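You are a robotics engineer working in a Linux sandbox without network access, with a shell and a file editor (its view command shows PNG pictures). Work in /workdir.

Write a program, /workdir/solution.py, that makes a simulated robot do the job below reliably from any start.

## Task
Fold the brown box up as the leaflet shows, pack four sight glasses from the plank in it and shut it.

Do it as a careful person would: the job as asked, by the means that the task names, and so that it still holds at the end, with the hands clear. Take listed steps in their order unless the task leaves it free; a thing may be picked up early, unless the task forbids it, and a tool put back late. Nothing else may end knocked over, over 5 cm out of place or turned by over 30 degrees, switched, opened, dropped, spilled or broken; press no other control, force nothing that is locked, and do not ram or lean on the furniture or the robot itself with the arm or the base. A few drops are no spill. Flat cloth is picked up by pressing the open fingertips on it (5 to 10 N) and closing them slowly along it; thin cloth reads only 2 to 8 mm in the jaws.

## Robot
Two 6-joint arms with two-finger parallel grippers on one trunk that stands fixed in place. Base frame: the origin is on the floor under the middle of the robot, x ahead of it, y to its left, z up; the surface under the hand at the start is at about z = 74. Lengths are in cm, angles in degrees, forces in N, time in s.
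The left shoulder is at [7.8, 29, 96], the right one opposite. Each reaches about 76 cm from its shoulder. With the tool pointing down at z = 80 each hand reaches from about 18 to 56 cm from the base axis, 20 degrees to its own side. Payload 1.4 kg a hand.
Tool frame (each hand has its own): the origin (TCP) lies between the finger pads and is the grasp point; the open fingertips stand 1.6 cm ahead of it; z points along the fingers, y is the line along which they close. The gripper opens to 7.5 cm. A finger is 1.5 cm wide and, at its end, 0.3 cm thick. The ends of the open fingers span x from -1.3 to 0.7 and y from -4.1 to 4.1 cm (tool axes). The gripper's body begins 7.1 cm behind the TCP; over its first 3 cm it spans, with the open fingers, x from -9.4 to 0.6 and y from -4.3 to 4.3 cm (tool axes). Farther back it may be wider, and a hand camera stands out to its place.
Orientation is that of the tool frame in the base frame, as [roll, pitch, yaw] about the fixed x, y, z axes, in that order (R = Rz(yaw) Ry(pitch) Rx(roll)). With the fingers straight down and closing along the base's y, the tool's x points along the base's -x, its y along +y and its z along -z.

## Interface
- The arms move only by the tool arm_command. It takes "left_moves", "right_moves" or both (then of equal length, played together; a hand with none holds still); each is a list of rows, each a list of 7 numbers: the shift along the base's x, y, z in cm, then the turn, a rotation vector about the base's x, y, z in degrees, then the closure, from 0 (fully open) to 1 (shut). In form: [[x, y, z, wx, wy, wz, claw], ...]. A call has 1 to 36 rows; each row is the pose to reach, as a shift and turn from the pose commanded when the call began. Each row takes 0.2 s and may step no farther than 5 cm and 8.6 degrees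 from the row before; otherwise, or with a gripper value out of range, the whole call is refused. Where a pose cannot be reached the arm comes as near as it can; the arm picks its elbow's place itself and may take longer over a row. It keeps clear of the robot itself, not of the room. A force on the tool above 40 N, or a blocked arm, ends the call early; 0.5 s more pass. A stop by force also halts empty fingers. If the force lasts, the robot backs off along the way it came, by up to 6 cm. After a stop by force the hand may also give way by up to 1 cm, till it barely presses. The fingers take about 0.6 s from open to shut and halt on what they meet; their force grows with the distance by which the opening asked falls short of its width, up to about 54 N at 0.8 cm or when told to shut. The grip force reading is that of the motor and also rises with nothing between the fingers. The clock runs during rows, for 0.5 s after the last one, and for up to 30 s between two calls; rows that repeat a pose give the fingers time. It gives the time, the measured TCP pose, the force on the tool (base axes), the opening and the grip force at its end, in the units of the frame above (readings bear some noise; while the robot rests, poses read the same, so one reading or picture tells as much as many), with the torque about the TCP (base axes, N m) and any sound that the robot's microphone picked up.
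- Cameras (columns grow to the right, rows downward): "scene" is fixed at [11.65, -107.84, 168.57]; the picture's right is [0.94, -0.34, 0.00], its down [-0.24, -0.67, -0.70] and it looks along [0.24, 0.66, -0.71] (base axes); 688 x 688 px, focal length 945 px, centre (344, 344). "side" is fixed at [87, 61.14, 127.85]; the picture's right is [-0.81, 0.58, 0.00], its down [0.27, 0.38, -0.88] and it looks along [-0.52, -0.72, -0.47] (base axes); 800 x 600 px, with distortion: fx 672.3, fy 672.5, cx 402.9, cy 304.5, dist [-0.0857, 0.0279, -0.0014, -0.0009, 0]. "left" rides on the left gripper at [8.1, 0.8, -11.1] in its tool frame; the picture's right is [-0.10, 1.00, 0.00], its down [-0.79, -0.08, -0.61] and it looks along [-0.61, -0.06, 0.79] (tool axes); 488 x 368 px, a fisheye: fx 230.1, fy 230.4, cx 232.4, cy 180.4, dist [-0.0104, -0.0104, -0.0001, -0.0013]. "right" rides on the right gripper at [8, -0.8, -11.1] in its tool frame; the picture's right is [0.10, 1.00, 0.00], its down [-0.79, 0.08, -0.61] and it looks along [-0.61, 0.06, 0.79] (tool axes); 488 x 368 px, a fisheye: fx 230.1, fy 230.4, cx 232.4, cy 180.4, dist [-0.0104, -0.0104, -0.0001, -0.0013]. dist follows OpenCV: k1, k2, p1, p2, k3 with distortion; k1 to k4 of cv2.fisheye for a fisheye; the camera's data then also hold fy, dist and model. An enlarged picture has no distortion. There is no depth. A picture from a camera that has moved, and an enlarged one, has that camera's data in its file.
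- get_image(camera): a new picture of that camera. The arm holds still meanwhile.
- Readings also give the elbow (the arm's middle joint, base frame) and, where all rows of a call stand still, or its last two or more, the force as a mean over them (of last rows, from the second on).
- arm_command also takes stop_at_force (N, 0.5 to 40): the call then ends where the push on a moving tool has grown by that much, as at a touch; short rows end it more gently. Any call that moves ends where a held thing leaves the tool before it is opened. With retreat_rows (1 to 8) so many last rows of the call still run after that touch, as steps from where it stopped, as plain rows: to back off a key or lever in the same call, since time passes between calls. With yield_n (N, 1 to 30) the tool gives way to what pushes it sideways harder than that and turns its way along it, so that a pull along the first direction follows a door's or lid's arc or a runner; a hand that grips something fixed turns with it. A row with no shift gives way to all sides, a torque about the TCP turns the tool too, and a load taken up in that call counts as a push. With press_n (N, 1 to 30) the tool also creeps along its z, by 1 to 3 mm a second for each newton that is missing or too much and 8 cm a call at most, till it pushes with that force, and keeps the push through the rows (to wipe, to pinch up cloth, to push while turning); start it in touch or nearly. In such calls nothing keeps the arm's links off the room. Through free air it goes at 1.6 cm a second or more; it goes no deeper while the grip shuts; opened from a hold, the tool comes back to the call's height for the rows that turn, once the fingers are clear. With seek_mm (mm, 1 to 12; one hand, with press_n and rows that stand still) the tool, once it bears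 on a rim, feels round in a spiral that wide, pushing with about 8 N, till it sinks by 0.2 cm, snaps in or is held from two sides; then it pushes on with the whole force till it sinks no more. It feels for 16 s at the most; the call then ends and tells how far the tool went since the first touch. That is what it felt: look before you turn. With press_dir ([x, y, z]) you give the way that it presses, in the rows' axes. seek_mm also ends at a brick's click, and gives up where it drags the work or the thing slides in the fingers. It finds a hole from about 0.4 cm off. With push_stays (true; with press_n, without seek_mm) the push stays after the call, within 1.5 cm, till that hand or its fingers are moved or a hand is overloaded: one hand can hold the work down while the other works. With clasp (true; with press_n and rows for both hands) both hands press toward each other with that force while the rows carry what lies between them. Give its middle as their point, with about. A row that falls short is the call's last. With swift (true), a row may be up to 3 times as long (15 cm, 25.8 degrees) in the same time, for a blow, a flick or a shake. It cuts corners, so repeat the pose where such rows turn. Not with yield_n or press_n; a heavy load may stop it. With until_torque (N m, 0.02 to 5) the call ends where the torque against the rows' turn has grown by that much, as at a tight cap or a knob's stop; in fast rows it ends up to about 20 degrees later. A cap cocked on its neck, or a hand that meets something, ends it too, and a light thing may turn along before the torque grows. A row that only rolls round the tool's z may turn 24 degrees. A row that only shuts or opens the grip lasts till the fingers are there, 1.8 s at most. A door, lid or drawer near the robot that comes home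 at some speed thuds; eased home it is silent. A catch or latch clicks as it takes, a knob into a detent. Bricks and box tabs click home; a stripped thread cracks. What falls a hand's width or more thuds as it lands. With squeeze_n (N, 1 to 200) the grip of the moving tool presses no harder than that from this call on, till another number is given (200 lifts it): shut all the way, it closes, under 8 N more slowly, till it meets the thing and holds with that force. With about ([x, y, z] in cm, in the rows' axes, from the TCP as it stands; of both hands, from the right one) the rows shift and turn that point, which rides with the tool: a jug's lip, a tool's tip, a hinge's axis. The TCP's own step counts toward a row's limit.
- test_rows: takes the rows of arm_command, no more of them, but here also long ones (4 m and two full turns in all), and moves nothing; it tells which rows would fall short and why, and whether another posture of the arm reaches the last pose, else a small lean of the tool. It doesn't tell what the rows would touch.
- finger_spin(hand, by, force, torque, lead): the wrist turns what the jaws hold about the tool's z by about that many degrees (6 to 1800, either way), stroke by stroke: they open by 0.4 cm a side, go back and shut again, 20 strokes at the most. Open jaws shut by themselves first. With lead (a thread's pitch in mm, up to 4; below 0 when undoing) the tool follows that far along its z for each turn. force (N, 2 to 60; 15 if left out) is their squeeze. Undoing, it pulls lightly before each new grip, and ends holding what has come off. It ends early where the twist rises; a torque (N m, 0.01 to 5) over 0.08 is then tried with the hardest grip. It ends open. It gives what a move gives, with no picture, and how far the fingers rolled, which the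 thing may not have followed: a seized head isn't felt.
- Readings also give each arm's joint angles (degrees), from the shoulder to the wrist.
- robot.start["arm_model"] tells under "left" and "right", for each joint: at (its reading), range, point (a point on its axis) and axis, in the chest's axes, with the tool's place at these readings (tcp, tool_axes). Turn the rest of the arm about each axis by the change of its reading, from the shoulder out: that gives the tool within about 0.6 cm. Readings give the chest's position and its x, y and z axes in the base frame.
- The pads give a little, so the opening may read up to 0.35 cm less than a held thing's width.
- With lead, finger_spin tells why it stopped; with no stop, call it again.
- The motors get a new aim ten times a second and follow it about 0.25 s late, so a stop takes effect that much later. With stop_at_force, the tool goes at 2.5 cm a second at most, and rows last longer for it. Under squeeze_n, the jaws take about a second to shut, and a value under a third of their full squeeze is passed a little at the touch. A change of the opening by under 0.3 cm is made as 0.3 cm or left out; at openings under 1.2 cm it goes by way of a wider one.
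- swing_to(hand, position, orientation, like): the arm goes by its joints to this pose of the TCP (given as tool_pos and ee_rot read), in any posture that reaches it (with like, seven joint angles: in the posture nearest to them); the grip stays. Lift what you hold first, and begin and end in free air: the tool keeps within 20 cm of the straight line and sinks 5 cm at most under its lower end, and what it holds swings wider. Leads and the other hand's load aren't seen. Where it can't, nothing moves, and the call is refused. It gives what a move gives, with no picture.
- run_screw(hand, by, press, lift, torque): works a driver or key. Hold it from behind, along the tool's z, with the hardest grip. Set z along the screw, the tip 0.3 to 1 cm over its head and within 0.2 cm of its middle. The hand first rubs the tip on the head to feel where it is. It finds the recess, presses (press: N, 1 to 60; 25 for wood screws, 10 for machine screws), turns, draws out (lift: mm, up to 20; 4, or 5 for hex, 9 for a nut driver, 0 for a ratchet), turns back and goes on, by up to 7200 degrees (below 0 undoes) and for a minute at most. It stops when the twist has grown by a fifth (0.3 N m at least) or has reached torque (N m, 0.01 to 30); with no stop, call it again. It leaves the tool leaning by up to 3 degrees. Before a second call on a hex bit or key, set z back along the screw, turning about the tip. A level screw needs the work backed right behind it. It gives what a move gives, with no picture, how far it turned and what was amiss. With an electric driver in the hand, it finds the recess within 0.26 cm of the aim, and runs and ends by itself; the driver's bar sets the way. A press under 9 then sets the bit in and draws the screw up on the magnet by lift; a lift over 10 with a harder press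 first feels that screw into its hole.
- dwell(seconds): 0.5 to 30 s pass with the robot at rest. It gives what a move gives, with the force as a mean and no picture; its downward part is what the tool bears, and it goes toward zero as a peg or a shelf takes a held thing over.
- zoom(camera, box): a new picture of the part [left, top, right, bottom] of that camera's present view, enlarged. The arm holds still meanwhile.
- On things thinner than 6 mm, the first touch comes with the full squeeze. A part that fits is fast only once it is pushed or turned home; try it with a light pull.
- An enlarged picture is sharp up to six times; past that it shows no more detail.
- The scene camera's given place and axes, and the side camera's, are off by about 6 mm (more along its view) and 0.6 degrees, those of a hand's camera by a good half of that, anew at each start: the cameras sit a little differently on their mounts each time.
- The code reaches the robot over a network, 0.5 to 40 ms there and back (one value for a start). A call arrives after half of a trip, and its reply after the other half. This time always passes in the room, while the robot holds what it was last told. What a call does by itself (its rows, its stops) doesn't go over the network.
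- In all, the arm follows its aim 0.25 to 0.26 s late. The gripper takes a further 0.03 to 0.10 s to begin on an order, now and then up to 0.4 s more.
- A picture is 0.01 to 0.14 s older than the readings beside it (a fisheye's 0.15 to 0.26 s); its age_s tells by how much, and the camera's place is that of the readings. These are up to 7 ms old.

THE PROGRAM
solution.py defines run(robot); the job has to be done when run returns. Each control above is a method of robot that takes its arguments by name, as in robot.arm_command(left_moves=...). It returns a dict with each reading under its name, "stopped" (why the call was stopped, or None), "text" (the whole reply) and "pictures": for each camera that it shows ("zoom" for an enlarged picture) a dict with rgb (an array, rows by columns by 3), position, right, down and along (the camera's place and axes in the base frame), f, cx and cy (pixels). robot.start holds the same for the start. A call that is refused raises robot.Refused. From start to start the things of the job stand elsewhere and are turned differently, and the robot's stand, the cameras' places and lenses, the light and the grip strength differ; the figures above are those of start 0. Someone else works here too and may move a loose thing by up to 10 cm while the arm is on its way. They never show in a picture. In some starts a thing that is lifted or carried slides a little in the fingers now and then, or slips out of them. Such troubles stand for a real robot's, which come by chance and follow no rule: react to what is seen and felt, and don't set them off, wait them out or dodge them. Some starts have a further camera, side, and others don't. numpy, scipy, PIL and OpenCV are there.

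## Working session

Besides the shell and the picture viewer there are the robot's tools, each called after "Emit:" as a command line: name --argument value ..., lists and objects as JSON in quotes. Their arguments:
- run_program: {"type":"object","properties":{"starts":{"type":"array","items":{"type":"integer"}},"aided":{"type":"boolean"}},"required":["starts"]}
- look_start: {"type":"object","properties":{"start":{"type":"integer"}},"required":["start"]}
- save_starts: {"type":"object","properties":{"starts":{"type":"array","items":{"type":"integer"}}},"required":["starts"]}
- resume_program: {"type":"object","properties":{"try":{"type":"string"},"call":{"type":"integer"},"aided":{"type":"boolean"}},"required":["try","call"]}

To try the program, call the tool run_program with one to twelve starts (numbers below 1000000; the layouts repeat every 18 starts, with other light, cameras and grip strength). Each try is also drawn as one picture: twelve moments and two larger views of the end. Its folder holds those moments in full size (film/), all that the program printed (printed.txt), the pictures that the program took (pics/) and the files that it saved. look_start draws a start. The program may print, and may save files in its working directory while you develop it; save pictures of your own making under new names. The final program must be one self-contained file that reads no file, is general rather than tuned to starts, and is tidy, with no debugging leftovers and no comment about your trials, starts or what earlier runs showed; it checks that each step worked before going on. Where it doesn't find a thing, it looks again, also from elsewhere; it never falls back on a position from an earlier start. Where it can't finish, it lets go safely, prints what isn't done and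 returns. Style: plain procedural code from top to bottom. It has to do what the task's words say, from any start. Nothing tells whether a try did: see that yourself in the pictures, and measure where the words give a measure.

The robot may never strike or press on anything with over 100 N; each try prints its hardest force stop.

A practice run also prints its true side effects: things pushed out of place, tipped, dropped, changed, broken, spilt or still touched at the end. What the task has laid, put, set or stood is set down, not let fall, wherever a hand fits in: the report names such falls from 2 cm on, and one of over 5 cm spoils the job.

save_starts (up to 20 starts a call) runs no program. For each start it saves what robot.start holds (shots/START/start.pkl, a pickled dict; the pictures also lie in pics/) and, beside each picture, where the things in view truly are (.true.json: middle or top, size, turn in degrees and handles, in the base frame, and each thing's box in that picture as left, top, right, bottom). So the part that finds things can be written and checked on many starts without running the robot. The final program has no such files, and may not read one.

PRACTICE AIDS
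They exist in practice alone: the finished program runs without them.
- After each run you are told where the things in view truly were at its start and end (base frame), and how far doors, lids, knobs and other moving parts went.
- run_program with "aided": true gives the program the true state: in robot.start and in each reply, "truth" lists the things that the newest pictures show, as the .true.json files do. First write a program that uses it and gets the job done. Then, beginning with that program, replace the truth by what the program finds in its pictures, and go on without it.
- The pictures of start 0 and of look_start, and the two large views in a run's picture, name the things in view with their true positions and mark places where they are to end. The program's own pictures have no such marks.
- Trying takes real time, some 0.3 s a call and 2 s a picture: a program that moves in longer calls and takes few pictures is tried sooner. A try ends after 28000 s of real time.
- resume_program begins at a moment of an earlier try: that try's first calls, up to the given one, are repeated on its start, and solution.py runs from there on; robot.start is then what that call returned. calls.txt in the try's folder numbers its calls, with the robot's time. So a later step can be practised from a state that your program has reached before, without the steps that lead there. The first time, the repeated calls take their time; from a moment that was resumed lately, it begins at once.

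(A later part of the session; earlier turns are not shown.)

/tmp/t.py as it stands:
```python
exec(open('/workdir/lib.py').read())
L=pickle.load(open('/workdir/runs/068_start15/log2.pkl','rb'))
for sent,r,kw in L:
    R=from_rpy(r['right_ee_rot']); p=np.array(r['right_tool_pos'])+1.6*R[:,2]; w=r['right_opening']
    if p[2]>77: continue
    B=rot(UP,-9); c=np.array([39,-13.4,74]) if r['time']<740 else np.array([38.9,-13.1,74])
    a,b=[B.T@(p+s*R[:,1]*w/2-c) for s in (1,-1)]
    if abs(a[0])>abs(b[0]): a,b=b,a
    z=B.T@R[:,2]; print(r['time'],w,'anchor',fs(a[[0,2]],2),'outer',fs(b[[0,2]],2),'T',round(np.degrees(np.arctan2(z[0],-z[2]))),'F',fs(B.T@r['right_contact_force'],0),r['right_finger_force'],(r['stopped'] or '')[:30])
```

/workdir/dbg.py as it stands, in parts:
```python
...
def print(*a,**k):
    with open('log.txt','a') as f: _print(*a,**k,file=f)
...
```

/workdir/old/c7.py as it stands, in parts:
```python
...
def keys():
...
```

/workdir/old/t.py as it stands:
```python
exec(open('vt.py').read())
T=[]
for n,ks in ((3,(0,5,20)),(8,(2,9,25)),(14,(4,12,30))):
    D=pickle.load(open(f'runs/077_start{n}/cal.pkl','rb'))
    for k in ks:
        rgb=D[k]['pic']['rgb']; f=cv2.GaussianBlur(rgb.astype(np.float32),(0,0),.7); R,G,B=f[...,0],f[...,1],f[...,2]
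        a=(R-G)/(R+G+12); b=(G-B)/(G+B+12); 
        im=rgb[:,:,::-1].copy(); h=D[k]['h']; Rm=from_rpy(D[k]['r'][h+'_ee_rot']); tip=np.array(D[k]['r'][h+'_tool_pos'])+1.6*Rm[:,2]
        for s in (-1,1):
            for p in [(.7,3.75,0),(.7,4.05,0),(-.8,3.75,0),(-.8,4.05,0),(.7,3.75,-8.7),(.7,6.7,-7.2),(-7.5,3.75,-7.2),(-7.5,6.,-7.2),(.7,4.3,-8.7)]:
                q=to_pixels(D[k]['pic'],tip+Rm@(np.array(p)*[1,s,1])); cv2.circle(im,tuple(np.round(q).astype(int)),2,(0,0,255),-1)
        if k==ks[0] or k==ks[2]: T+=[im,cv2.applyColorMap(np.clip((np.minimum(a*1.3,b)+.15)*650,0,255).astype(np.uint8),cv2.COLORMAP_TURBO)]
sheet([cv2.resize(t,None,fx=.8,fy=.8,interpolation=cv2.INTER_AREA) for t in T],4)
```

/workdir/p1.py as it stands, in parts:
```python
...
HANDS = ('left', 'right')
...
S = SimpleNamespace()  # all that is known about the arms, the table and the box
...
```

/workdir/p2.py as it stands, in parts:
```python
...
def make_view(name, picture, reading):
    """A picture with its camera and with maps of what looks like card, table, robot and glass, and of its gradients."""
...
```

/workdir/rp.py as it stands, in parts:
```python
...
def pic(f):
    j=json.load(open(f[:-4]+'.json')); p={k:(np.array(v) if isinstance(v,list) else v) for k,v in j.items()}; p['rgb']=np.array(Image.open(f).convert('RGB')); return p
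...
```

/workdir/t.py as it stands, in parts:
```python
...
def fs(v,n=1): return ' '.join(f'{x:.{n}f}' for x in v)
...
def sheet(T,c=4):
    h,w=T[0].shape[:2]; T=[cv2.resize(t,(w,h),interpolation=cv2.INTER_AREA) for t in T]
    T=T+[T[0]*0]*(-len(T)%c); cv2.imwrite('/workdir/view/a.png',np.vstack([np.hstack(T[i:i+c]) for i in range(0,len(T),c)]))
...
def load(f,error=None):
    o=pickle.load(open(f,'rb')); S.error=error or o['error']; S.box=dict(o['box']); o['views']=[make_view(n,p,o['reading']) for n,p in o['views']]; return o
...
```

```bash
cd /workdir && cat rp.py z19.py z20.py z18.py t.py; cat mk.py
```

```text
"""replay helpers for runs without look files"""
exec(open('t.py').read())
from PIL import Image
def pic(f):
    j=json.load(open(f[:-4]+'.json')); p={k:(np.array(v) if isinstance(v,list) else v) for k,v in j.items()}; p['rgb']=np.array(Image.open(f).convert('RGB')); return p
def axes_of(p):
    U,_,V=np.linalg.svd(np.c_[p['right'],p['down'],p['along']]); return U@V
def views_of(run,n,lo,hi):
    st,th=shot(n); out=[]
    for f in sorted(glob.glob(f'runs/{run}_start{n}/pics/*.png'),key=lambda f:int(os.path.basename(f).split('_')[0])):
        k,name=os.path.basename(f)[:-4].split('_')
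        if not lo<=int(k)<=hi: continue
        p=pic(f); r={}
        if name in HANDS:
            p0=st['pictures'][name]; R0=Rotation.from_euler('xyz',st[name+'_ee_rot'],degrees=True).as_matrix()
            M=R0.T@axes_of(p0); t=R0.T@(np.array(p0['position'])-st[name+'_tool_pos'])
            R=axes_of(p)@M.T; r={name+'_ee_rot':Rotation.from_matrix(R).as_euler('xyz',degrees=True),name+'_tool_pos':p['position']-R@t}
        else: p={**st['pictures'][name],'rgb':p['rgb']}
        v=make_view(name,p,r); v['k']=int(k); out.append(v)
    return out
def blank(views):
    tries=[fit(views,x,ON_TABLE) for x in search(views,dict(FLAT,x=42,y=-12),34,180)[:6]]
    return max(tries,key=lambda t:(t[2],cover(views,t[0])))
S.clear=np.full(MAP_SHAPE,99,np.float32)
exec(open('rp.py').read())
T=[]
for lo,hi in ((2,55),(62,111)):
    S.error={n:np.zeros(15) for n in (*HANDS,'scene')}
    V=views_of(106,100,lo,hi); S.box,_,sure=blank(V[:1]); print('blank',fs([S.box[k] for k in ('x','y','psi')]),sure)
    sg=[]; err=S.error; box=S.box
    for v in V:
        s=sighting(v); print(' ',v['k'],v['name'],s and (fs([s[1][k] for k in FREE_POSE]),*map(int,agreement([v],s[1]))))
        if s: sg.append(s)
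        if v['name'] in HANDS: T.append(draw(v,s[1] if s else S.box,f"{v['k']} {bool(s)}",.66))
    while True:
        names=[v['name'] for v,_,_ in sg]
        if min(map(names.count,HANDS))<3 or names.count('scene')<1: break
        box,err,mis=solve_errors(sg); print('  mis',fs(mis),'box',fs([box[k] for k in ('x','y','psi')]))
        if mis.max()<6: break
        del sg[np.argmax(mis)]
    for h in HANDS: print(h,fs(err[h]))
    pickle.dump((box,err),open(f'/tmp/cal{lo}.pkl','wb'))
sheet(T,6)
exec(open('rp.py').read())
V=views_of(106,100,62,111); S.box,_,sure=blank(V[:1])
for v in V:
    if v['k'] not in (71,90,97,104): continue
    b=sighting(v)[1]; i,px,n=outline(v,b); steps=np.arange(-8,8.1,1); pr=px[:,None]+n[:,None]*steps[:,None]
    print(v['k'],S.gain[v['name']]); 
    for key in ('brown','blind','colour'): print('  ',key,fs((np.mean if key=='blind' else np.median)(sample(v[key],pr),0),2))
    rgb=blur(v['picture']['rgb'],.7); print('   rgb',[np.median([sample(rgb[...,c].copy(),pr[:,j]) for c in range(3)],1).round() for j in (0,5,11,16)])
exec(open('t.py').read())
from PIL import Image
def pic(f):
    j=json.load(open(f[:-4]+'.json')); p={k:(np.array(v) if isinstance(v,list) else v) for k,v in j.items()}; p['rgb']=np.array(Image.open(f).convert('RGB')); return p
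def masks(f):
    name=f[:-4].split('_')[-1]; p=pic(f)
    import types
    global read_pose,true_camera
    read_pose=lambda *a:None; true_camera=lambda *a:None
    v=make_view(name,p,None); im=p['rgb'][:,:,::-1].copy(); m=np.zeros_like(im)
    m[v['table']>.5]=(0,140,0); m[v['brown']>.45]=(0,90,160); m[v['brown']>.7]=(0,170,255); m[v['blind']>.5]=(90,90,90)
    print(f[-14:],S.gain.get(name)); cv2.putText(im,f.split('/')[-1],(3,14),0,.5,(0,255,255),1)
    return [im,m]
if __name__=='__main__':
    T=[]
    for f in sys.argv[2:]: T+=masks(f'runs/{sys.argv[1]}/pics/{f}.png')
    sheet(T,4)
import os,glob,pickle,json,time,sys
for f in sorted(os.path.basename(g) for g in glob.glob('/workdir/p[1-9].py')): exec(compile(open('/workdir/'+f).read(),f,'exec'))
np.set_printoptions(precision=2,suppress=True,linewidth=170)
S.error={n:np.zeros(15) for n in (*HANDS,'scene')}
S.gain={}
FLAT=dict(x=0.,y=0.,z=0.,psi=0.,pitch=0.,roll=0.,**dict.fromkeys(PANELS,0.))
def fs(v,n=1): return ' '.join(f'{x:.{n}f}' for x in v)
def draw(view,x,txt='',s=1.):
    im=cv2.resize(view['picture']['rgb'][:,:,::-1],None,fx=s,fy=s,interpolation=cv2.INTER_CUBIC); i,px,n=outline(view,x)
    if len(i):
        ok,d=card_edges(view,px,n,2)
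        for p,k in zip(px,ok): cv2.circle(im,tuple(np.round((p*s-.5)*8).astype(int)),6,(255,255,0) if k else (0,0,255),-1,shift=3)
    cv2.putText(im,txt,(5,im.shape[0]-8),0,.45,(0,255,255),1); return im
def sheet(T,c=4):
    h,w=T[0].shape[:2]; T=[cv2.resize(t,(w,h),interpolation=cv2.INTER_AREA) for t in T]
    T=T+[T[0]*0]*(-len(T)%c); cv2.imwrite('/workdir/view/a.png',np.vstack([np.hstack(T[i:i+c]) for i in range(0,len(T),c)]))
def shot(n):
    s=pickle.load(open(f'/workdir/shots/{n}/start.pkl','rb')); th={t['name']:t for f in glob.glob(f'/workdir/shots/{n}/pics/*.true.json') for t in json.load(open(f))['things']}
    return s,th
def load(f,error=None):
    o=pickle.load(open(f,'rb')); S.error=error or o['error']; S.box=dict(o['box']); o['views']=[make_view(n,p,o['reading']) for n,p in o['views']]; return o
def load_cp(f):
    s,d=pickle.load(open(f,'rb')); vars(S).update(s); return d
def restore(f):
    S.clear=pickle.load(open(glob.glob(os.path.dirname(f)+'/cp*calibrate*')[0],'rb'))[0]['clear']; o=load(f); vars(S).update(o['state']); S.reading=o['reading']; return o
#!/usr/bin/env python3
"""mk.py [-r checkpoint] [-x extra.py] step step ...   |   mk.py final"""
import pickle,sys,glob,base64,zlib,os
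os.chdir('/workdir'); a=sys.argv[1:]
src=''.join(open(f).read() for f in sorted(glob.glob('p[1-9].py')))
if a!=['final']:
    res={}; extra=''
    while a and a[0] in ('-r','-x'):
        if a[0]=='-r':
            run,call=a[1].split('@'); call=int(call); f=max(g for g in glob.glob(f'runs/{run}/cp*') if int(g.split('/cp')[1][:4])<=call); s,d=pickle.load(open(f,'rb'))
            if int(f.split('/cp')[1][:4])<call:
                o=pickle.load(open(f'runs/{run}/look{call:04d}.pkl','rb')); s['box']=o['box']; s.update(o.get('state',{'retake':1})); d.update(calls=call,T=o['T'])
            when=float(next(l for l in open(f'runs/{run}/calls.txt') if l.split()[0]==str(call)).split()[1]); print(f,when); res[when]=base64.b64encode(zlib.compress(pickle.dumps((s,d)))).decode()
        else: extra+=open(a[1]).read()
        a=a[2:]
    src+=open('dbg.py').read()+extra+f'DEV={a!r}\nRESUME={res!r}\n'
if a==['final']: src=''.join(l for l in src.splitlines(True) if not l.rstrip().endswith('# dev'))
compile(src,'solution.py','exec'); open('solution.py','w').write(src)
```

```bash
cd /workdir && cat > z21.py <<'E'
exec(open('rp.py').read())
read_pose=lambda *a:None; true_camera=lambda *a:None
for d in sorted(glob.glob('runs/10[3-6]_start*')):
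    out={}
    fsx=sorted(glob.glob(d+'/pics/*.png'),key=lambda f:int(os.path.basename(f).split('_')[0]))[:24]
    S.gain={}
    for f in fsx:
        name=f[:-4].split('_')[-1]
        if name not in (*HANDS,'scene'): continue
        v=make_view(name,pic(f),None); b=v['brown']
        m=cv2.erode(np.uint8((b>.4)&(v['blind']<.5)),np.ones((5,5),np.uint8))>0
        if m.sum()>2000: out.setdefault(name,[]).append(np.median(b[m]))
    print(d[5:], ' | '.join(f"{k} {fs(np.percentile(x,[0,50,100]),2)}" for k,x in sorted(out.items())))
E
python z21.py; cat p3.py
```

```text
103_start36 left 0.83 0.91 1.02 | right 0.82 0.90 0.99 | scene 0.89 0.99 0.99
103_start38 left 0.77 0.85 0.98 | right 0.90 0.94 1.02 | scene 0.91 0.95 0.95
103_start40 left 0.75 0.95 1.00 | right 0.88 0.98 1.08 | scene 0.77 0.81 0.81
103_start41 left 0.67 0.89 0.96 | right 0.85 0.89 0.99 | scene 0.83 0.83 0.84
103_start42 left 0.77 0.87 0.92 | right 0.82 0.92 1.08 | scene 0.76 0.89 0.89
103_start43 left 0.75 0.87 0.96 | right 0.83 0.94 0.98 | scene 0.82 0.87 0.87
103_start45 left 0.79 0.91 0.99 | right 0.83 0.92 1.03 | scene 0.91 0.91 0.92
103_start46 left 0.77 0.87 0.92 | right 0.90 0.95 1.01 | scene 0.86 0.96 0.96
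103_start47 left 0.84 0.90 1.05 | right 0.76 0.91 1.00 | scene 0.88 0.91 0.91
103_start48 left 0.77 0.91 0.95 | right 0.89 0.95 1.04 | scene 0.90 0.95 0.95
103_start49 left 0.68 0.89 0.94 | right 0.88 0.93 1.02 | scene 0.87 0.87 0.88
103_start50 left 0.87 0.94 1.02 | right 0.85 0.99 1.06 | scene 0.92 0.92 0.93
104_start54 left 0.85 0.91 1.07 | right 0.90 1.00 1.08 | scene 1.01 1.05 1.05
104_start56 left 0.71 0.82 0.92 | right 0.86 0.98 1.02 | scene 0.85 0.97 0.97
104_start57 left 0.81 0.83 0.99 | right 0.77 0.86 0.98 | scene 0.79 0.90 0.90
104_start59 left 0.79 0.92 0.95 | right 0.86 1.00 1.10 | scene 0.87 0.90 0.90
104_start60 left 0.78 0.95 1.04 | right 0.94 1.00 1.10 | scene 0.69 0.80 0.80
104_start61 left 0.79 0.86 0.98 | right 0.83 0.92 0.99 | scene 0.90 0.94 0.94
104_start62 left 0.62 0.92 1.00 | right 0.89 0.99 1.14 | scene 0.73 0.90 0.90
104_start65 left 0.82 0.88 0.97 | right 0.95 0.99 1.07 | scene 0.76 0.93 0.93
104_start67 left 0.75 0.87 0.94 | right 0.84 0.97 1.03 | scene 0.91 0.91 0.92
104_start68 left 0.85 0.87 0.97 | right 0.80 0.91 0.98 | scene 0.95 0.95 0.96
104_start70 left 0.80 0.89 1.00 | right 0.91 0.98 1.06 | scene 0.87 0.98 0.99
104_start71 left 0.87 0.97 1.12 | right 0.89 0.98 1.12 | scene 0.96 0.96 0.97
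105_start57 left 0.79 0.84 0.99 | right 0.75 0.86 0.98 | scene 0.79 0.90 0.90
105_start59 left 0.80 0.92 0.95 | right 0.86 1.00 1.10 | scene 0.87 0.90 0.90
105_start67 left 0.75 0.88 0.94 | right 0.83 0.97 1.02 | scene 0.91 0.91 0.92
105_start72 left 0.79 0.81 0.95 | right 0.94 1.02 1.12 | scene 0.88 0.93 0.94
105_start73 left 0.92 0.96 1.03 | right 0.92 0.98 1.07 | scene 0.69 0.95 0.95
105_start74 left 0.68 0.86 0.91 | right 0.89 0.94 1.02 | scene 0.90 0.97 0.97
105_start76 left 0.76 0.94 1.04 | right 0.87 0.97 1.04 | scene 0.92 0.92 0.93
105_start79 left 0.82 0.95 1.01 | right 0.91 0.97 1.08 | scene 0.84 0.88 0.91
105_start81 left 0.85 0.89 1.01 | right 0.84 0.96 1.09 | scene 0.96 0.99 0.99
105_start83 left 0.92 0.98 1.01 | right 0.88 0.96 1.04 | scene 0.75 0.90 0.90
105_start85 left 0.78 0.94 1.02 | right 0.82 0.94 1.03 | scene 0.87 0.89 0.90
105_start89 left 0.74 0.93 1.02 | right 0.88 0.96 1.03 | scene 0.93 0.96 0.96
106_start100 left 0.81 0.83 0.91 | right 0.89 0.93 0.97 | scene 0.71 0.82 0.94
106_start102 left 0.80 0.88 0.96 | right 0.87 0.93 1.04 | scene 0.78 0.79 0.79
106_start104 left 0.81 0.92 1.06 | right 0.84 0.89 0.99 | scene 0.90 0.90 0.95
106_start105 left 0.83 0.87 0.92 | right 0.92 0.98 1.04 | scene 0.96 0.96 0.99
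106_start106 left 0.72 0.88 1.05 | right 0.93 1.01 1.05 | scene 0.81 0.81 0.86
106_start90 left 0.85 0.92 1.03 | right 0.90 0.97 1.04 | scene 0.84 0.92 0.92
106_start91 left 0.81 0.90 0.98 | right 0.88 0.93 1.04 | scene 0.79 0.97 0.97
106_start92 left 0.79 0.87 0.94 | right 0.89 0.97 1.03 | scene 0.77 0.91 0.91
106_start93 left 0.81 0.86 0.92 | right 0.84 0.92 0.95 | scene 0.90 0.90 0.90
106_start95 left 0.76 0.89 0.95 | right 0.82 0.93 0.98 | scene 0.84 0.88 0.88
106_start96 left 0.72 0.88 0.97 | right 0.94 1.02 1.07 | scene 0.77 0.94 0.94
106_start98 left 0.64 0.84 0.90 | right 0.76 0.84 0.95 | scene 0.90 0.90 0.93


# ------------------------------------------------------------------------------------- planning where the arms go

def path_room(hand, q, w, card):
    """For postures: the room to the arm's own limits, the other arm, the table's things, the box, and ahead."""
    b = balls(hand, q, w)
    return np.stack([reach_room(hand, q), arm_gap(hand, q, w), (b[..., 2] - BALL_RADIUS).min(-1) - TABLE - 5,
                     (card.query(b, distance_upper_bound=8)[0] - BALL_RADIUS).min(-1),
                     58 - (b[..., 0] + BALL_RADIUS).max(-1)], -1).clip(max=2)


def go(hand, p, R, w=None):
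    """Take the hand to a pose through free air, by its joints and round whatever is in the way."""
    steer_by(hand, ZERO)
    aim, card = S.aim[hand], cKDTree(in_room(S.box, FACE, FACE_PANEL))
    w = aim['w'] if w is None else w
    widest = max(w, opening(hand))
    ends = np.array([motors_for(hand, aim['p'], aim['R']), motors_for(hand, p, R)])
    ends[:, 2] = np.maximum(ends[:, 2], ELBOW_KINK + 12 - S.error[hand][2])
    room_at_ends = path_room(hand, ends, widest, card)
    chance, best, least = np.random.default_rng(0), None, np.inf
    corners = np.linspace(*ends, 4)
    for scatter, count in ((0, 1), (8, 30), (20, 60), (35, 60), (12, 40), (6, 40)):
        routes = np.repeat([corners if scatter > 15 or best is None else best], count, 0).astype(float)
        routes[:, 1:3] += scatter * (chance.normal(size=(count, 1, 6)) + .5 * chance.normal(size=(count, 2, 6)))
        q = np.concatenate([np.linspace(routes[:, i], routes[:, i + 1], 12, axis=1) for i in range(3)], 1)
        needed = np.min([room + .1 * np.abs(q - end).max(-1)[..., None] for end, room in zip(ends, room_at_ends)], 0)
        lack = (np.minimum(needed, 2) - path_room(hand, q, widest, card)).max((1, 2)).clip(0)
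        cost = norm(np.diff(routes, axis=1)).sum(1) + 300 * lack
        if cost.min() < least:
            best, least, short = routes[np.argmin(cost)], cost.min(), lack[np.argmin(cost)]
        if short < .4:
            break
    if short > 1.3 or room_at_ends[1, 1] < .3:
        raise Trouble(f'there is no free way for the {hand} hand')
    length = np.r_[0, np.cumsum(np.abs(np.diff(best, axis=0)).max(1) + 1e-6)]
    stops = np.linspace(0, length[-1], int(length[-1] / 4.5) + 2)[1:]
    q = np.array([np.interp(stops, length, joint) for joint in best.T]).T
    waypoints = [dict(p=p, R=R, w=w, F=ZERO, bias=np.zeros(6)) for p, R in zip(*pose_at(hand, q))]
    move(hand, *waypoints, STILL, step=4.4, turn=8.4)


def hover(hand, waypoint):
    """Go to a waypoint through free air and settle on it."""
    at = waypoint.get('at', ZERO)
    go(hand, waypoint['p'] - waypoint['R'] @ at, waypoint['R'], waypoint.get('w'))
    steer_by(hand, at)
    trim(hand)


def tip_poses(waypoints):
    return (np.array([x['p'] - x['R'] @ x.get('at', ZERO) for x in waypoints]), np.array([x['R'] for x in waypoints]))


def choose(hand, waypoints_for, choices, enough=4):
    """The first choice whose waypoints leave the arm enough room, or else the roomiest; a retry asks for more."""
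    rooms = []
    for choice in choices:
        waypoints = waypoints_for(choice)
        q = motors_for(hand, *tip_poses(waypoints))
        rooms.append(min(reach_room(hand, q).min(), 1.5 * arm_gap(hand, q, waypoints[0].get('w', OPEN)).min()))
    return choices[np.argmax(np.minimum(rooms, enough + 3 * S.retries))]


def viewpoint(target, azimuth, height, distance, roll=0):
    """A waypoint from which the hand's camera looks at a target past the open fingers."""
    R = tool(azimuth + roll, (azimuth + 180, 90 - height))
    R = R @ rot(EY, 12)
    return dict(p=target - distance * R @ rot(EY, -12) @ UP - R @ [8, 0, -12.7], R=R, w=OPEN)


def watch(hand, target, azimuths, heights, distances, aside=-np.inf):
    """Look at a target from the first of these places that suits the arm, the hand keeping to its own side."""
    ways = [viewpoint(target, azimuth, height, distance, roll) for distance, height, azimuth, roll
            in product(distances, heights, azimuths, (0, 45, -45, 90, -90))]
    q = motors_for(hand, *tip_poses(ways))
    off = (np.sign(BASE[hand][1]) * (balls(hand, q, OPEN)[..., 1] - target[1]))[:, BALL_LINK < 2].min(-1)
    room = path_room(hand, q, OPEN, cKDTree(in_room(S.box, FACE, FACE_PANEL))).min(-1)
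    way = ways[np.argmax(np.min([reach_room(hand, q) / 2 - 1, room, (off - aside) / 3 + 2], 0))]
    go(hand, way['p'], way['R'], OPEN)


def stand_by(hand):
    """Have the idle hand watch the box from well off."""
    if hand == 'left':
        watch(hand, point(0, 0, 2), (95, 110, 125), (45, 36), (42, 48), 24)
    else:
        watch(hand, point(0, 0, 2), (245, 230, 215), (45, 37, 30), (42, 36), 14)


def take_stock(*names):
    """Look at the box from well off and find the angles of these panels anew."""
    for hand in HANDS:
        stand_by(hand)
    walls = [name for name in names if any(panel[0] == name for panel in PANELS.values()) or name == 'inner']
    views = see(dict.fromkeys(walls, 12), dict.fromkeys(walls, (8, 35, 62, 90)))
    S.box.update({name: flap_angle(views, name) for name in names if name not in walls})
    peek('stock', False)  # dev


def park(hand):
    """Take the hand out of the other's way."""
    go(hand, BASE[hand] * [1, 1.5, 1] + [24, 0, 0], tool(180))


# -------------------------------------------------------------------------- finding the blank, calibrating the arms

ERROR_SPREAD = np.repeat([3, 1.2, .25, .35], [6, 3, 3, 3])  # joints' offsets, the arm's place, mount's shift and turn
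FREE_POSE = dict(x=3, y=3, z=3, psi=6, pitch=8, roll=8)
FINGER_POINTS = np.array([[.65, -3.9, 0], [.65, 3.9, 0]])


def find_blank():
    """Find the flat blank with the scene camera; if the arms hide it, put them aside and look again."""
    for _ in range(2):
        views = look('scene')
        tries = [fit(views, x, ON_TABLE) for x in search(views, dict(S.box, x=42, y=-12, z=0, psi=0), 34, 180)[:6]]
        box, _, sure = max(tries, key=lambda t: (t[2], cover(views, t[0])))
        if sure:
            S.box = box
            return views
        for hand in HANDS:
            park(hand)
    raise Trouble('the flat box is nowhere to be seen')


def survey_poses(hand, count):
    """Poses from which the hand's camera sees the blank, as unlike each other as can be."""
    target = point(0, -8 if hand == 'right' else 3, 0)
    ways = [viewpoint(target, azimuth, height, 27, roll) for height, azimuth, roll
            in product((75, 58, 45), range(0, 360, 30), (0, 45, -45, 90, -90))]
    q = motors_for(hand, *tip_poses(ways))
    room = np.minimum(reach_room(hand, q) - 3, path_room(hand, q, OPEN, cKDTree([ZERO])).min(-1))
    good = list(np.flatnonzero((room >= min(2, np.sort(room)[-3 * count])) & (q[:, 1] > -25)))
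    chosen = good[:1]
    while len(chosen) < count:
        chosen.append(max(good, key=lambda i: norm((q[chosen] - q[i]) * [1.5, 1, 1, 1, 1.5, .6]).min()))
    return [ways[i] for i in sorted(chosen, key=lambda i: q[i, 5])]


def fingertip_pixels(views):
    """Where the open fingers' points are in a hand's pictures: they stay grey while the background changes."""
    view, colour = views[0], blur(np.mean([np.minimum(v['colour'], .2) for v in views], 0), .5)
    p, R = view['read']
    tips = []
    for x, y in np.int32(to_pixels(view, true_camera(view['name'], view['picture'], view['read'], np.zeros(15)),
                                   p + FINGER_POINTS @ R.T)):
        patch = colour[y - 22:y + 30, x - 22:x + 22]
        grey = np.uint8(patch < (np.median(patch[:8]) + np.percentile(patch, 3)) / 2)
        labels = cv2.connectedComponents(grey)[1]
        rows, columns = np.nonzero(labels == np.argmax(np.bincount(labels[grey > 0])))
        top = rows <= rows.min() + 1
        tips.append([x - 21.5 + columns[top].mean(), y - 22 + rows.min()])
    return np.array(tips)


def solve_errors(sightings):
    """The errors of arms and cameras, and the blank's place, that best explain how each view showed the blank."""
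    names = (*HANDS, 'scene')
    firsts = {hand: next(view for view, _, _ in sightings if view['name'] == hand) for hand in HANDS}
    tips = {hand: fingertip_pixels([view for view, _, _ in sightings if view['name'] == hand]) for hand in HANDS}

    def unpack(values):
        errors = dict(zip(names, values[3:].reshape(3, 15) * ERROR_SPREAD * [[1], [1], [2.5]]))
        return dict(S.box, x=values[0], y=values[1], psi=values[2]), errors

    def misfit(values):
        box, errors = unpack(values)
        (B, origin), parts = box_frame(box), []
        for view, seen, whiten in sightings:
            position, axes = true_camera(view['name'], view['picture'], view['read'], errors[view['name']])
            Q = view['camera'][1] @ axes.T
            shown = frame_numbers(Q @ B, view['camera'][0] + Q @ (origin - position))
            parts.append(whiten @ [(shown[key] - seen[key] + 180) % 360 - 180 for key in FREE_POSE])
        for hand, view in firsts.items():
            p, R = view['read']
            camera = true_camera(hand, view['picture'], view['read'], errors[hand] * (np.arange(15) >= 9))
            parts.append((to_pixels(view, camera, p + FINGER_POINTS @ R.T) - tips[hand]).ravel() / 1.2)
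        return np.concatenate([*parts, values[3:]])

    start = np.r_[S.box['x'], S.box['y'], S.box['psi'], np.zeros(45)]
    result = least_squares(misfit, least_squares(misfit, start, max_nfev=8).x, loss='soft_l1', f_scale=2, max_nfev=12)
    return *unpack(result.x), norm(result.fun[:6 * len(sightings)].reshape(-1, 6))


def sighting(view):
    """The blank's pose as one view shows it, and the matrix that weighs a misfit of it; None if it does not."""
    fits = [fit([view], x, FREE_POSE, (22, 14, 8, 5, 3, 3)) for x in [S.box, *search([view], S.box, 7, 10)[:3]]]
    box, covariance, sure = max(fits, key=lambda f: credit([view], f[0]))
    return (view, box, np.linalg.cholesky(np.linalg.inv(covariance)).T) if sure else None


def calibrate():
    """Look at the flat blank from many postures and work out how far the arms and cameras are from their readings."""
    views = find_blank()
    park('left')
    for hand in ('right', 'left'):
        for way in survey_poses(hand, 6):
            go(hand, way['p'], way['R'], OPEN)
            views += look(hand)
        park(hand)
    views += look('scene')
    sightings = [found for found in map(sighting, views) if found]
    while True:
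        names = [view['name'] for view, _, _ in sightings]
        if min(map(names.count, HANDS)) < 4 or names.count('scene') < 2:
            raise Trouble('the views of the flat box do not agree')
        box, errors, misfits = solve_errors(sightings)
        if misfits.max() < 6:
            break
        del sightings[np.argmax(misfits)]
    S.box, S.error = box, errors
    for view in views:
        view['camera'] = true_camera(view['name'], view['picture'], view['read'], errors[view['name']])
    for hand in HANDS:
        p, R = pose_at(hand, S.motors[hand])
        S.aim[hand] = dict(S.aim[hand], p=p, R=R)
    map_table(views)


MAP_ORIGIN, MAP_STEP, MAP_SHAPE = np.array([5., -85.]), .5, (150, 270)


def map_table(views):
    """Note where the table's near edge runs and how far each spot of the table is from other things."""
    cells = np.stack([*np.indices(MAP_SHAPE) * MAP_STEP + MAP_ORIGIN[:, None, None], np.full(MAP_SHAPE, TABLE)], -1)
    free = np.zeros(MAP_SHAPE, bool)
    for view in views:
        bare = sample(cv2.erode(view['table'], np.ones((3, 3))), to_pixels(view, view['camera'], cells)) > .5
        free |= bare & (norm(cells - view['camera'][0]) < 2.6 * (view['camera'][0][2] - TABLE))
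    middle = np.abs(cells[0, :, 1] - S.box['y']) < 30
    S.edge = np.percentile(cells[np.argmax(free, 0), 0, 0][middle & free.any(0)], 20) - MAP_STEP
    free |= cKDTree(in_room(S.box, FACE, FACE_PANEL)).query(cells)[0] < 2.2
    free |= cells[..., 0] < S.edge + 1.5
    S.clear = cv2.distanceTransform(np.uint8(free), cv2.DIST_L2, 5) * MAP_STEP


def clearance(points):
    """How far points are from the other things on the table, seen from above."""
    return sample(S.clear, (points[..., 1::-1] - MAP_ORIGIN[::-1]) / MAP_STEP + .5)


def begin(robot):
    S.robot, S.reading, S.heard, S.retries = robot, robot.start, '', 0
    S.error = {name: np.zeros(15) for name in (*HANDS, 'scene')}
    S.box = dict(x=0., y=0., z=-TABLE, psi=0., pitch=0., roll=0., **dict.fromkeys(PANELS, 0.))
    S.aim, S.sent, S.motors, S.lead, S.gain = {}, {}, {}, {}, {}
    S.clear = np.full(MAP_SHAPE, 99, np.float32)
    for hand in HANDS:
        take_over(hand, OPEN)
```

```bash
cd /workdir && cat dbg.py; ls runs/105_start72 | head -80; python - <<'E'
import pickle,glob
f=sorted(glob.glob('runs/105_start72/look*'))[5]
o=pickle.load(open(f,'rb')); print(f,o.keys()); print({k:(type(v)) for k,v in o.items()})
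E
```

```text
# ================================================================================================ development hooks
import pickle, base64, zlib, time as _time, traceback, re as _re
np.set_printoptions(precision=2,suppress=True,linewidth=170)
NAMES={'left side':'far','right side':'near','left front ear':'far front ear','right front ear':'near front ear','left back ear':'far back ear','right back ear':'near back ear','front wall':'front','wall top':'top','inner wall':'inner','back wall':'back','lid':'lid','lid flap':'tuck','left lid wing':'far wing','right lid wing':'near wing'}
ABBR={'far':'F','near':'N','far front ear':'Ffe','near front ear':'Nfe','far back ear':'Fbe','near back ear':'Nbe','front':'fr','top':'top','inner':'in','back':'bk','lid':'lid','tuck':'tk','far wing':'Fw','near wing':'Nw'}
D=SimpleNamespace(glasses=[],calls=0,T={},fresh={},looks=0,side=True,quiet=set(),last={})
FORCE=lambda start:False
def fs(v,n=1): return ' '.join(f'{x:.{n}f}' for x in v)
def where(): return ' '.join(f'{f.name}:{f.lineno}' for f in traceback.extract_stack() if 'solution' in f.filename and f.name not in ('where','move','move_hands','g','run','<lambda>'))
_print=print
def print(*a,**k):
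    with open('log.txt','a') as f: _print(*a,**k,file=f)
class Spy:
    def __init__(s,robot): s.robot=robot; s.start=robot.start; s.Refused=robot.Refused
    def __getattr__(s,name):
        f=getattr(s.robot,name)
        def g(**k):
            D.calls+=1; r=f(**k)
            if name=='get_image':
                D.glasses=[t for t in r.get('truth') or [] if t['name']=='sight glass']
                for t in r.get('truth') or []: D.T[t['name'].replace('brown box ','')]={**t,'when':S.reading['time']}
            if name=='arm_command':
                if r['stopped']: print('   STOP',D.calls,r['stopped'][:60],where())
                if r.get('heard'): print('   heard',r['heard'],where())
                for key in r:
                    if 'out of reach' in key: print('   SHORT',key,str(r[key])[:150],where())
            open('trace.txt','a').write(f"{D.calls} {name} {where()} "+(' | '.join(f"{h[0]} {fs(r[h+'_tool_pos'])} F {fs(r[h+'_contact_force'],0)} w {r[h+'_opening']} g {r[h+'_finger_force']}" for h in HANDS) if 'left_tool_pos' in r else '')+'\n')
            return r
        return g
def true_state(fresh=True):
    T={k:t for k,t in D.T.items() if not fresh or t['when']>=S.reading['time']-.01}; x={}
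    if 'brown box' in T: t=T['brown box']; x.update(x=t['centre'][0],y=t['centre'][1],psi=t['yaw']%360-180,tilt=t['tilt'])
    for k,n in NAMES.items():
        if k in T: x[n]=T[k]['now']
    return x
def peek(tag,picture=True):
    if picture and D.T:
        try: S.robot.get_image(camera='side' if D.side else 'scene')
        except S.robot.Refused: D.side=False; S.robot.get_image(camera='scene')
    x=true_state(); o=[]
    if 'x' in x: o.append(f"box {x['x']} {x['y']} {x['psi']:.0f}"+(f" tilt {x['tilt']}" if x['tilt'] else f" (e {S.box['x']-x['x']:.2f} {S.box['y']-x['y']:.2f} {S.box['psi']-x['psi']:.1f})"))
    for n,a in ABBR.items():
        if n in x and (abs(x[n]-D.last.get(n,0))>2.5 or (not picture and abs(x[n]-S.box[n])>6)):
            o.append(f'{a} {x[n]:.0f}'+(f'({S.box[n]:.0f})' if not picture else '')); D.last[n]=x[n]
    if not D.T: o.append(f"est {fs([S.box[k] for k in ('x','y','psi')])}")
    print('==',tag,f"#{D.calls} t{S.reading['time']:.0f}",*o)
def show(tag,h):
    B,o=box_frame(S.box); a=S.aim[h]
    print(f'  {tag} {h[0]}',fs(B.T@(here(h)-o),2),'|e',fs(B.T@(here(h)-a['p'])),'|r',fs(B.T@rotvec(pose(h)[1]@a['R'].T),0),'|F',fs(B.T@force(h),0),'|',opening(h),grip(h))
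_look=look
def look(*names):
    views=_look(*names); D.looks+=1
    pickle.dump(dict(views=[(v['name'],v['picture']) for v in views],reading={k:v for k,v in S.reading.items() if k not in ('text','pictures','truth')},box=dict(S.box),state={k:v for k,v in vars(S).items() if k not in ('robot','reading','clear','box')},error=S.error,true=true_state(),stale=true_state(False),T=D.T,glasses=D.glasses,where=where()),open(f'look{D.calls:04d}.pkl','wb'))
    return views
_see=see
def see(*a,**k):
    views=_see(*a,**k); peek('see '+where().split()[-2],False); return views
def checkpoint(tag):
    pickle.dump(({k:v for k,v in vars(S).items() if k not in ('robot','reading')},vars(D)),open(f'cp{D.calls:04d}_{tag}.pkl','wb'))
def run(robot):
    begin(Spy(robot)); D.force=FORCE(robot.start)
    if RESUME:
        s,d=pickle.loads(zlib.decompress(base64.b64decode(RESUME[min(RESUME,key=lambda t:abs(t-robot.start['time']))]))); vars(S).update(s); vars(D).update(d)
        S.retries=0
        if s.get('retake'): [take_over(h,opening(h)) for h in HANDS]; del S.retake
    for step in DEV:
        t=_time.process_time()
        try:
            if step.isdigit():
                _,f,panels=STEPS[int(step)]; step=f.__name__
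                if not succeeds(f,panels): raise Trouble('gave up')
            else: exec(step,globals())
        except Trouble as e:
            _print('TROUBLE',e); print('TROUBLE',e,[f'{f.name}:{f.lineno}' for f in traceback.extract_tb(e.__traceback__)][2:]); peek('end'); return
        print('--',step[:40],f"done #{D.calls} t{S.reading['time']:.0f} cpu {_time.process_time()-t:.0f}"); checkpoint(_re.sub(r'\W','',step)[:24])
def glass_truth(foot):
    g=[np.array(t['centre']) for t in D.glasses]
    if g: e=foot+UP-min(g,key=lambda x:norm(x-foot)); print('glass error',fs(e,2),end=' ')
calls.txt
cp0043_calibrate.pkl
cp0436_raise_side_walls.pkl
cp0524_turn_ears_in.pkl
cp0644_make_front.pkl
cp0781_fold_lid_flaps.pkl
cp0800_bend_back_wall.pkl
cp0922_pack_glasses.pkl
cp0990_shut_lid.pkl
film
film.png
log.txt
look0002.pkl
look0006.pkl
look0009.pkl
look0012.pkl
look0015.pkl
look0018.pkl
look0021.pkl
look0025.pkl
look0028.pkl
look0031.pkl
look0034.pkl
look0037.pkl
look0040.pkl
look0043.pkl
look0048.pkl
look0064.pkl
look0068.pkl
look0099.pkl
look0104.pkl
look0121.pkl
look0126.pkl
look0154.pkl
look0159.pkl
look0188.pkl
look0193.pkl
look0205.pkl
look0211.pkl
look0241.pkl
look0246.pkl
look0271.pkl
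look0276.pkl
look0308.pkl
look0313.pkl
look0330.pkl
look0335.pkl
look0367.pkl
look0373.pkl
look0395.pkl
look0402.pkl
look0436.pkl
look0444.pkl
look0470.pkl
look0481.pkl
look0488.pkl
look0507.pkl
look0524.pkl
look0529.pkl
look0565.pkl
look0571.pkl
look0579.pkl
look0585.pkl
look0619.pkl
look0651.pkl
look0664.pkl
look0685.pkl
look0704.pkl
look0730.pkl
look0755.pkl
look0781.pkl
look0787.pkl
look0800.pkl
look0804.pkl
look0807.pkl
look0812.pkl
look0825.pkl
look0833.pkl
look0836.pkl
look0840.pkl
runs/105_start72/look0018.pkl dict_keys(['views', 'reading', 'box', 'state', 'error', 'true', 'stale', 'T', 'glasses', 'where'])
{'views': <class 'list'>, 'reading': <class 'dict'>, 'box': <class 'dict'>, 'state': <class 'dict'>, 'error': <class 'dict'>, 'true': <class 'dict'>, 'stale': <class 'dict'>, 'T': <class 'dict'>, 'glasses': <class 'list'>, 'where': <class 'str'>}
```

```bash
cd /workdir && cat p4.py p7.py; cat runs/106_start100/printed.txt
```

```text
# ------------------------------------------------------------------------------------ taking hold and moving the box

def spot(u, v, z, T=None, F=None, **more):
    """A waypoint whose place, tool axes and force are given in the box frame."""
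    B = box_frame(S.box)[0]
    return dict(p=point(u, v, z), **{key: B @ x for key, x in (('R', T), ('F', F)) if x is not None}, **more)


def finger_toward(R, way, w):
    """The fingertip that lies toward a direction, as a point of the tool."""
    return np.sign(R[:, 1] @ way) * w / 2 * EY


def outward(hand, p):
    """The azimuth from an arm's base to a point of the room."""
    return np.degrees(np.arctan2(*(p - BASE[hand])[1::-1]))


def approach(hand, waypoint_for, **unknown):
    """Hover at a waypoint that is tied to the box, look, and follow if the box is no longer where it was."""
    for _ in range(4):
        waypoint = waypoint_for()
        hover(hand, waypoint)
        see(**unknown)
        if norm(waypoint_for()['p'] - waypoint['p']) < 2:
            return
    raise Trouble('the box does not stay where it is')


def pinch(hand, u, v, turns, z, thickness):
    """Take hold of a wall from above, in the first of these turns of the tool that suits the arm."""
    T = choose(hand, lambda T: [spot(u, v, height, T, w=4.5) for height in (z, 8)], turns)
    for _ in range(3):
        approach(hand, lambda: spot(u, v, 8, T, w=4.5))
        move(hand, spot(u, v, 7, T), spot(u, v, z), STILL, step=2)
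        trim(hand)
        move(hand, dict(w=0, n=7), squeeze_n=200)
        if grip(hand) < 30:
            move(hand, dict(w=opening(hand) + 1.2, n=3), dict(w=0, n=5))
        show('pinch', hand)  # dev
        if holds(hand, thickness):
            return
        let_go(hand)
    raise Trouble('the fingers do not get hold of the wall')


def holds(hand, thickness):
    return thickness / 3 < opening(hand) < thickness + .5


def pinch_side(hand, s, v, angle=85, leans=(25, 10, 35, 0, 45)):
    u, camera = s * (8.25 + 1.5 * cosd(S.box[SIDES[s]])), 270 if hand == 'right' else 90
    pinch(hand, u, v, [tool(camera, (camera + 180, lean), (90 + 90 * s, 90 - angle)) for lean in leans], 1.4, CARD)


def pinch_front(hand):
    pinch(hand, 0, 8.35, [tool(180, (0, lean)) for lean in (25, 15, 35, 5, 45)], 1.6, 3 * CARD)


def carried(hand, states):
    """Waypoints that take the box, which the hand holds, through these states; the last becomes the box's."""
    (B, origin), aim = box_frame(S.box), S.aim[hand]
    waypoints = []
    for state in states:
        start = S.box
        for t in (1 / 3, 2 / 3, 1):
            S.box = {**start, **{key: start[key] + t * (state[key] - start[key]) for key in state}}
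            waypoints.append(spot(*(aim['p'] - origin) @ B, B.T @ aim['R']))
    return waypoints


def tipped_back(box, angle):
    """The state of a box that stood like this and is tipped about the back wall's crease."""
    B, origin = box_frame(box)
    crease = np.array([0, -8.68, CARD / 2])
    return frame_numbers(B @ rot(EX, angle), origin + B @ (crease - rot(EX, angle) @ crease))


def free_place(x, y, psi=None):
    """The place nearest to a wished one that the box can slide to without meeting anything; psi None: no turn."""
    B, origin = box_frame(S.box)
    rim = (in_room(S.box, RIM[::5], RIM_PANEL[::5]) - origin) @ B
    now = np.array([S.box['x'], S.box['y'], S.box['psi']])
    turns = [now[2]] if psi is None else psi + np.arange(-20, 31, 5)
    places = np.array([now, *product(x + np.arange(-7, 9), y + np.arange(-15, 6), turns)])
    path = np.linspace(now, places, 5)
    room = clearance(rim[rim[:, 2] < 4] @ np.swapaxes(rot(UP, path[..., 2]), -1, -2) + path[:, :, None]).min(-1)
    lack = (np.linspace(np.minimum(room[0], 2.5) - .5, 2, 5) - room).clip(0).max(0)
    off = norm((places - [x, y, now[2] if psi is None else psi]) * [1, .7, .2])
    too_near = x - 1 - places[:, 0]
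    too_far = places[:, 0] + 8.25 * cosd(places[:, 2]) - 14 * sind(places[:, 2]) - S.edge - 37
    cost = off + 3 * too_near.clip(0) + 3 * too_far.clip(0) + 15 * lack
    return dict(zip(('x', 'y', 'psi'), places[np.argmin(cost)]))


def is_near(place, shift=2.5):
    return norm([place[key] - S.box[key] for key in 'xy']) < shift and abs(place['psi'] - S.box['psi']) < 7


def drag_blank(x, y, near):
    """Slide the flat blank with the open fingertips pressed on its base."""
    for _ in range(3):
        if is_near(free_place(x, y), near):
            return
        a = outward('right', point(0, -2, 0)) - S.box['psi']
        T = choose('right', lambda T: [spot(0, -2, z, T) for z in (0, 7)],
                   [tool(270), *(tool(a + 180, (a, lean)) for lean in (15, 30, 45))])
        approach('right', lambda: spot(0, -2, 7, T, w=OPEN))
        place = free_place(x, y)
        shift = np.array([place['x'] - S.box['x'], place['y'] - S.box['y'], 0])
        land('right', point(0, -2, CARD), box_frame(S.box)[0] @ T)
        press('right', 9)
        aim = S.aim['right']
        move('right', dict(F=aim['F'] - 5 * shift / (norm(shift) + .1)), dict(p=aim['p'] + shift), step=.7)
        lift('right')
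        S.box.update(place)
        see()


def shift_box(x, y, psi):
    """Slide the box by its near wall, unless it is close enough to the place."""
    if is_near(free_place(x, y, psi)):
        return
    stand_by('left')
    pinch_side('right', -1, -2)
    move('right', *carried('right', [free_place(x, y, psi)]), step=1.5, turn=4)
    trim('right')
    let_go('right')
    see()


# ------------------------------------------------------------------------------------------------- the side walls
# The open hand stands across a crease. The inner finger pins the card down while the hand closes and rolls about
# that fingertip, so that the outer finger swings the flap up by its edge.

LEVEL = -2.2  # the roll at which one fingertip stands on the card and the other on the table


def rolled(s, roll, span, **more):
    """A waypoint that rolls the right hand about its inner fingertip, its camera staying on the side it is on."""
    R = facing(90 * np.sign(S.aim['right']['R'][:, 0] @ vector(0, 1, 0)), (90 - 90 * s, roll))
    return dict(R=R, at=finger_toward(R, vector(-s, 0, 0), span), **more)


def stand_over(s, v, mirrored=False, **unknown):
    """Hover across a side crease, with the camera toward the end of the box that suits the arm; tells which."""
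    def waypoint(end, roll=5, z=7.5):
        return spot(s * 8, v * -end if mirrored else v, z, tool(90 * end, (90 - 90 * s, roll)), w=OPEN)

    end = choose('right', lambda end: [waypoint(end), waypoint(end, -5, 0), waypoint(end, 36, 2)], (-1, 1), 6)
    approach('right', lambda: waypoint(end), **unknown)
    return end


def prise_wall(s, end):
    """Give a flat wall its first bend, by the edge of an ear."""
    hand, out, newtons, roll = 'right', vector(s, 0, 0), 24, LEVEL - 3
    way = rolled(s, roll, -OPEN)
    land(hand, point(s * 13, end * 11.3, 0), way['R'], way['at'])
    press(hand, 7, 2)
    move(hand, dict(F=S.aim[hand]['F'] + 4 * out), dict(p=S.aim[hand]['p'] - 1.4 * out), step=.3)
    press(hand, newtons)
    while roll < LEVEL + 6 and load_centre(hand) @ out > 1.5:
        roll += .6
        move(hand, rolled(s, roll, -OPEN, F=keep_pressing(hand, newtons)))
    steer_by(hand, ZERO)
    while S.aim[hand]['w'] > 5.6 and grip(hand) < 11:
        move(hand, dict(w=S.aim[hand]['w'] - .35, F=keep_pressing(hand, newtons)), squeeze_n=200)
    steer_by(hand, rolled(s, 0, opening(hand) + .6)['at'])
    S.aim[hand]['w'] = 0.
    text = f'prise level {roll:.1f} w {opening(hand)} g {grip(hand)}'  # dev
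    for more, push in ((11, 4), (22, 4), (33, 0)):
        way = rolled(s, roll + more, opening(hand) + .4, F=keep_pressing(hand, newtons) + push * out)
        through = move(hand, way, turn=6, squeeze_n=14)
        text += f' {opening(hand)}/{force(hand)[2]:.0f}'  # dev
        if not through or opening(hand) < 4:
            break
    print(text)  # dev


def bend_wall(s, end, deepest):
    """Bend a wall that stands off the table farther, well past upright if it stands high enough to be pushed over."""
    hand, angle, newtons, roll = 'right', S.box[SIDES[s]], 21, 36
    gap = min(4.5, 6.5 - 4.23 * cosd(angle))
    way = rolled(s, 0, OPEN + .6)
    land(hand, point(s * (7.95 - gap), 2 * end, CARD), way['R'], way['at'])
    press(hand, newtons)
    while S.aim[hand]['w'] > gap + .6 and grip(hand) < 7:
        w = S.aim[hand]['w'] - .35
        move(hand, rolled(s, 0, w + .6, w=w, F=keep_pressing(hand, newtons)))
    S.aim[hand]['w'] = 0.
    text = f'bend {angle:.0f} gap {gap:.1f} w {opening(hand)}'  # dev
    for step, push in ((10, 5), (23, 0), (roll, 0)):
        way = rolled(s, step, opening(hand) + .2, F=keep_pressing(hand, newtons) + vector(s * push, 0, 0))
        if not move(hand, way, turn=5, squeeze_n=12):
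            return
        text += f' {opening(hand)}/{force(hand)[2]:.0f}'  # dev
    if angle > 20:
        S.aim[hand]['w'], least = opening(hand), (gap - .4) * sind(deepest) / sind(deepest - roll - 2)
        for w in np.linspace(opening(hand), least, max(2, int((opening(hand) - least) / .45) + 1))[1:]:
            if not move(hand, rolled(s, roll, w + .6, F=keep_pressing(hand, newtons), w=w, n=2), squeeze_n=35):
                return
            text += f' {opening(hand)}/{force(hand)[2]:.0f}'  # dev
        wait(8)
    print(text, end=' '), peek('held')  # dev


def raise_wall(s):
    """Work a side wall up stroke by stroke, looking across at it after each."""
    name, deepest, stuck = SIDES[s], 150, False
    for _ in range(12):
        angle = S.box[name]
        if angle > 78 - 2 * s - (deepest - 150) / 4:
            return
        flat = angle < (14 if stuck else 6)
        if flat and s < 0:
            drag_blank(max(27, S.edge + 2.5) + 13 * cosd(S.box['psi']) + 11.3 * abs(sind(S.box['psi'])), -18, 2)
        else:
            drag_blank(max(39 + 2 * s, S.edge + 10), -18, 3.5)
        end = stand_over(s, -11 if flat else -3, True)
        if flat:
            prise_wall(s, end)
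        else:
            bend_wall(s, end, deepest)
            deepest += 5 * (angle > 50)
        S.aim['right']['w'] = opening('right')
        move('right', rolled(s, 18, OPEN + .6, F=6 * UP, n=4, w=OPEN),
             rolled(s, 14, OPEN + .6, F=ZERO, p=S.aim['right']['p'] + 6.5 * UP), squeeze_n=200)
        hover('right', choose('right', lambda way: [way], [
            spot(s * u, 3 * end, 7.5, tool(90 * end, (90 - 90 * s, roll)), w=OPEN)
            for u, roll in ((0, 30), (0, 20), (3, 30), (3, 15), (6, 10))]))
        S.box[name + ' back ear'] = 2.
        see({name: 15, name + ' back ear': 5}, {name: (8, 30, 55, 80)})
        stuck = not flat and S.box[name] < angle + 3
    raise Trouble(f'the {name} side wall does not stand')


def raise_side_walls():
    stand_by('left')
    raise_wall(-1)
    if S.box['far'] < 6:
        shift_box(max(42, S.edge + 10), -18, -6)
    raise_wall(1)


# -------------------------------------------------------------------------------------------------- the whole job

STEPS = (  # what is to be done, how, and the panels that a failed try may leave at any angle
    ('find the flat box', calibrate, ()),
    ('raise the side walls', raise_side_walls, ('near', 'far')),
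    ('turn the ears in', turn_ears_in, tuple(EARS)),
    ('roll the front wall over and click it home', make_front, ('front', 'inner', *EARS)),
    ("fold the lid's wings and tuck", fold_lid_flaps, ('back',)),
    ('bend the back wall', bend_back_wall, ('back',)),
    ('pack four sight glasses', pack_glasses, ('back',)),
    ('shut the lid', shut_lid, ('back', 'lid', 'tuck')))


def withdraw():
    """Set down a glass that is being held, open both hands and lift them off the work."""
    for hand in HANDS:
        take_over(hand, S.aim[hand]['w'])
        with suppress(Trouble, S.robot.Refused):
            if holds_glass(hand):
                move(hand, dict(p=np.r_[here(hand)[:2], TABLE + GRASP_HEIGHT]), step=.4, stop_at_force=10)
            let_go(hand, min(OPEN, opening(hand) + 2))


def succeeds(step, panels):
    """Try a step a few times, with a fresh look at the box after each try that fails."""
    for S.retries in range(4):
        try:
            if S.retries and panels:
                take_stock(*panels)
            step()
            return True
        except (Trouble, S.robot.Refused) as trouble:
            print('Trouble:', trouble)
            print([f'{f.name}:{f.lineno}' for f in traceback.extract_tb(trouble.__traceback__)][1:]), peek('trouble')  # dev
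            withdraw()
    return False


def run(robot):
    begin(robot)
    for i, (_, step, panels) in enumerate(STEPS):
        if not succeeds(step, panels):
            print('Not done:', '; '.join(task for task, _, _ in STEPS[i:]))
            return
    print('The box is folded, packed and shut.')
Trouble: the views of the flat box do not agree
Trouble: the box is not to be seen as it should be
Trouble: the box is not to be seen as it should be
Trouble: the box is not to be seen as it should be
Trouble: the box is not to be seen as it should be
Not done: raise the side walls; turn the ears in; roll the front wall over and click it home; fold the lid's wings and tuck; bend the back wall; pack four sight glasses; shut the lid
```

```bash
cd /workdir && cat > z22.py <<'E'
exec(open('rp.py').read())
read_pose=lambda *a:None; true_camera=lambda *a:None
T=[]
for f in ['runs/106_start100/pics/583_left','runs/106_start100/pics/584_right','runs/106_start98/pics/*_left','runs/106_start105/pics/*_right']:
    g=sorted(glob.glob(f+'.png'),key=lambda f:int(os.path.basename(f).split('_')[0]))
    if not g: print('none',f); continue
    f=g[-8 if len(g)>8 else 0]; name=f[:-4].split('_')[-1]; S.gain={}
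    v=make_view(name,pic(f),None); im=v['picture']['rgb'][:,:,::-1].copy()
    m=cv2.applyColorMap(np.uint8(np.clip((v['brown']+.2)/1.4,0,1)*255),cv2.COLORMAP_JET)
    T+=[im,m]
sheet(T,4)
E
python z22.py; ls runs/106_start100/pics | sort -n | tail -30 | tr '\n' ' '
```

```text
600_left.json 600_left.png 601_right.json 601_right.png 616_left.json 616_left.png 617_right.json 617_right.png 619_scene.json 619_scene.png 627_left.json 627_left.png 628_right.json 628_right.png 633_left.json 633_left.png 634_right.json 634_right.png 636_scene.json 636_scene.png 644_left.json 644_left.png 645_right.json 645_right.png 650_left.json 650_left.png 651_right.json 651_right.png 653_scene.json 653_scene.png 
```

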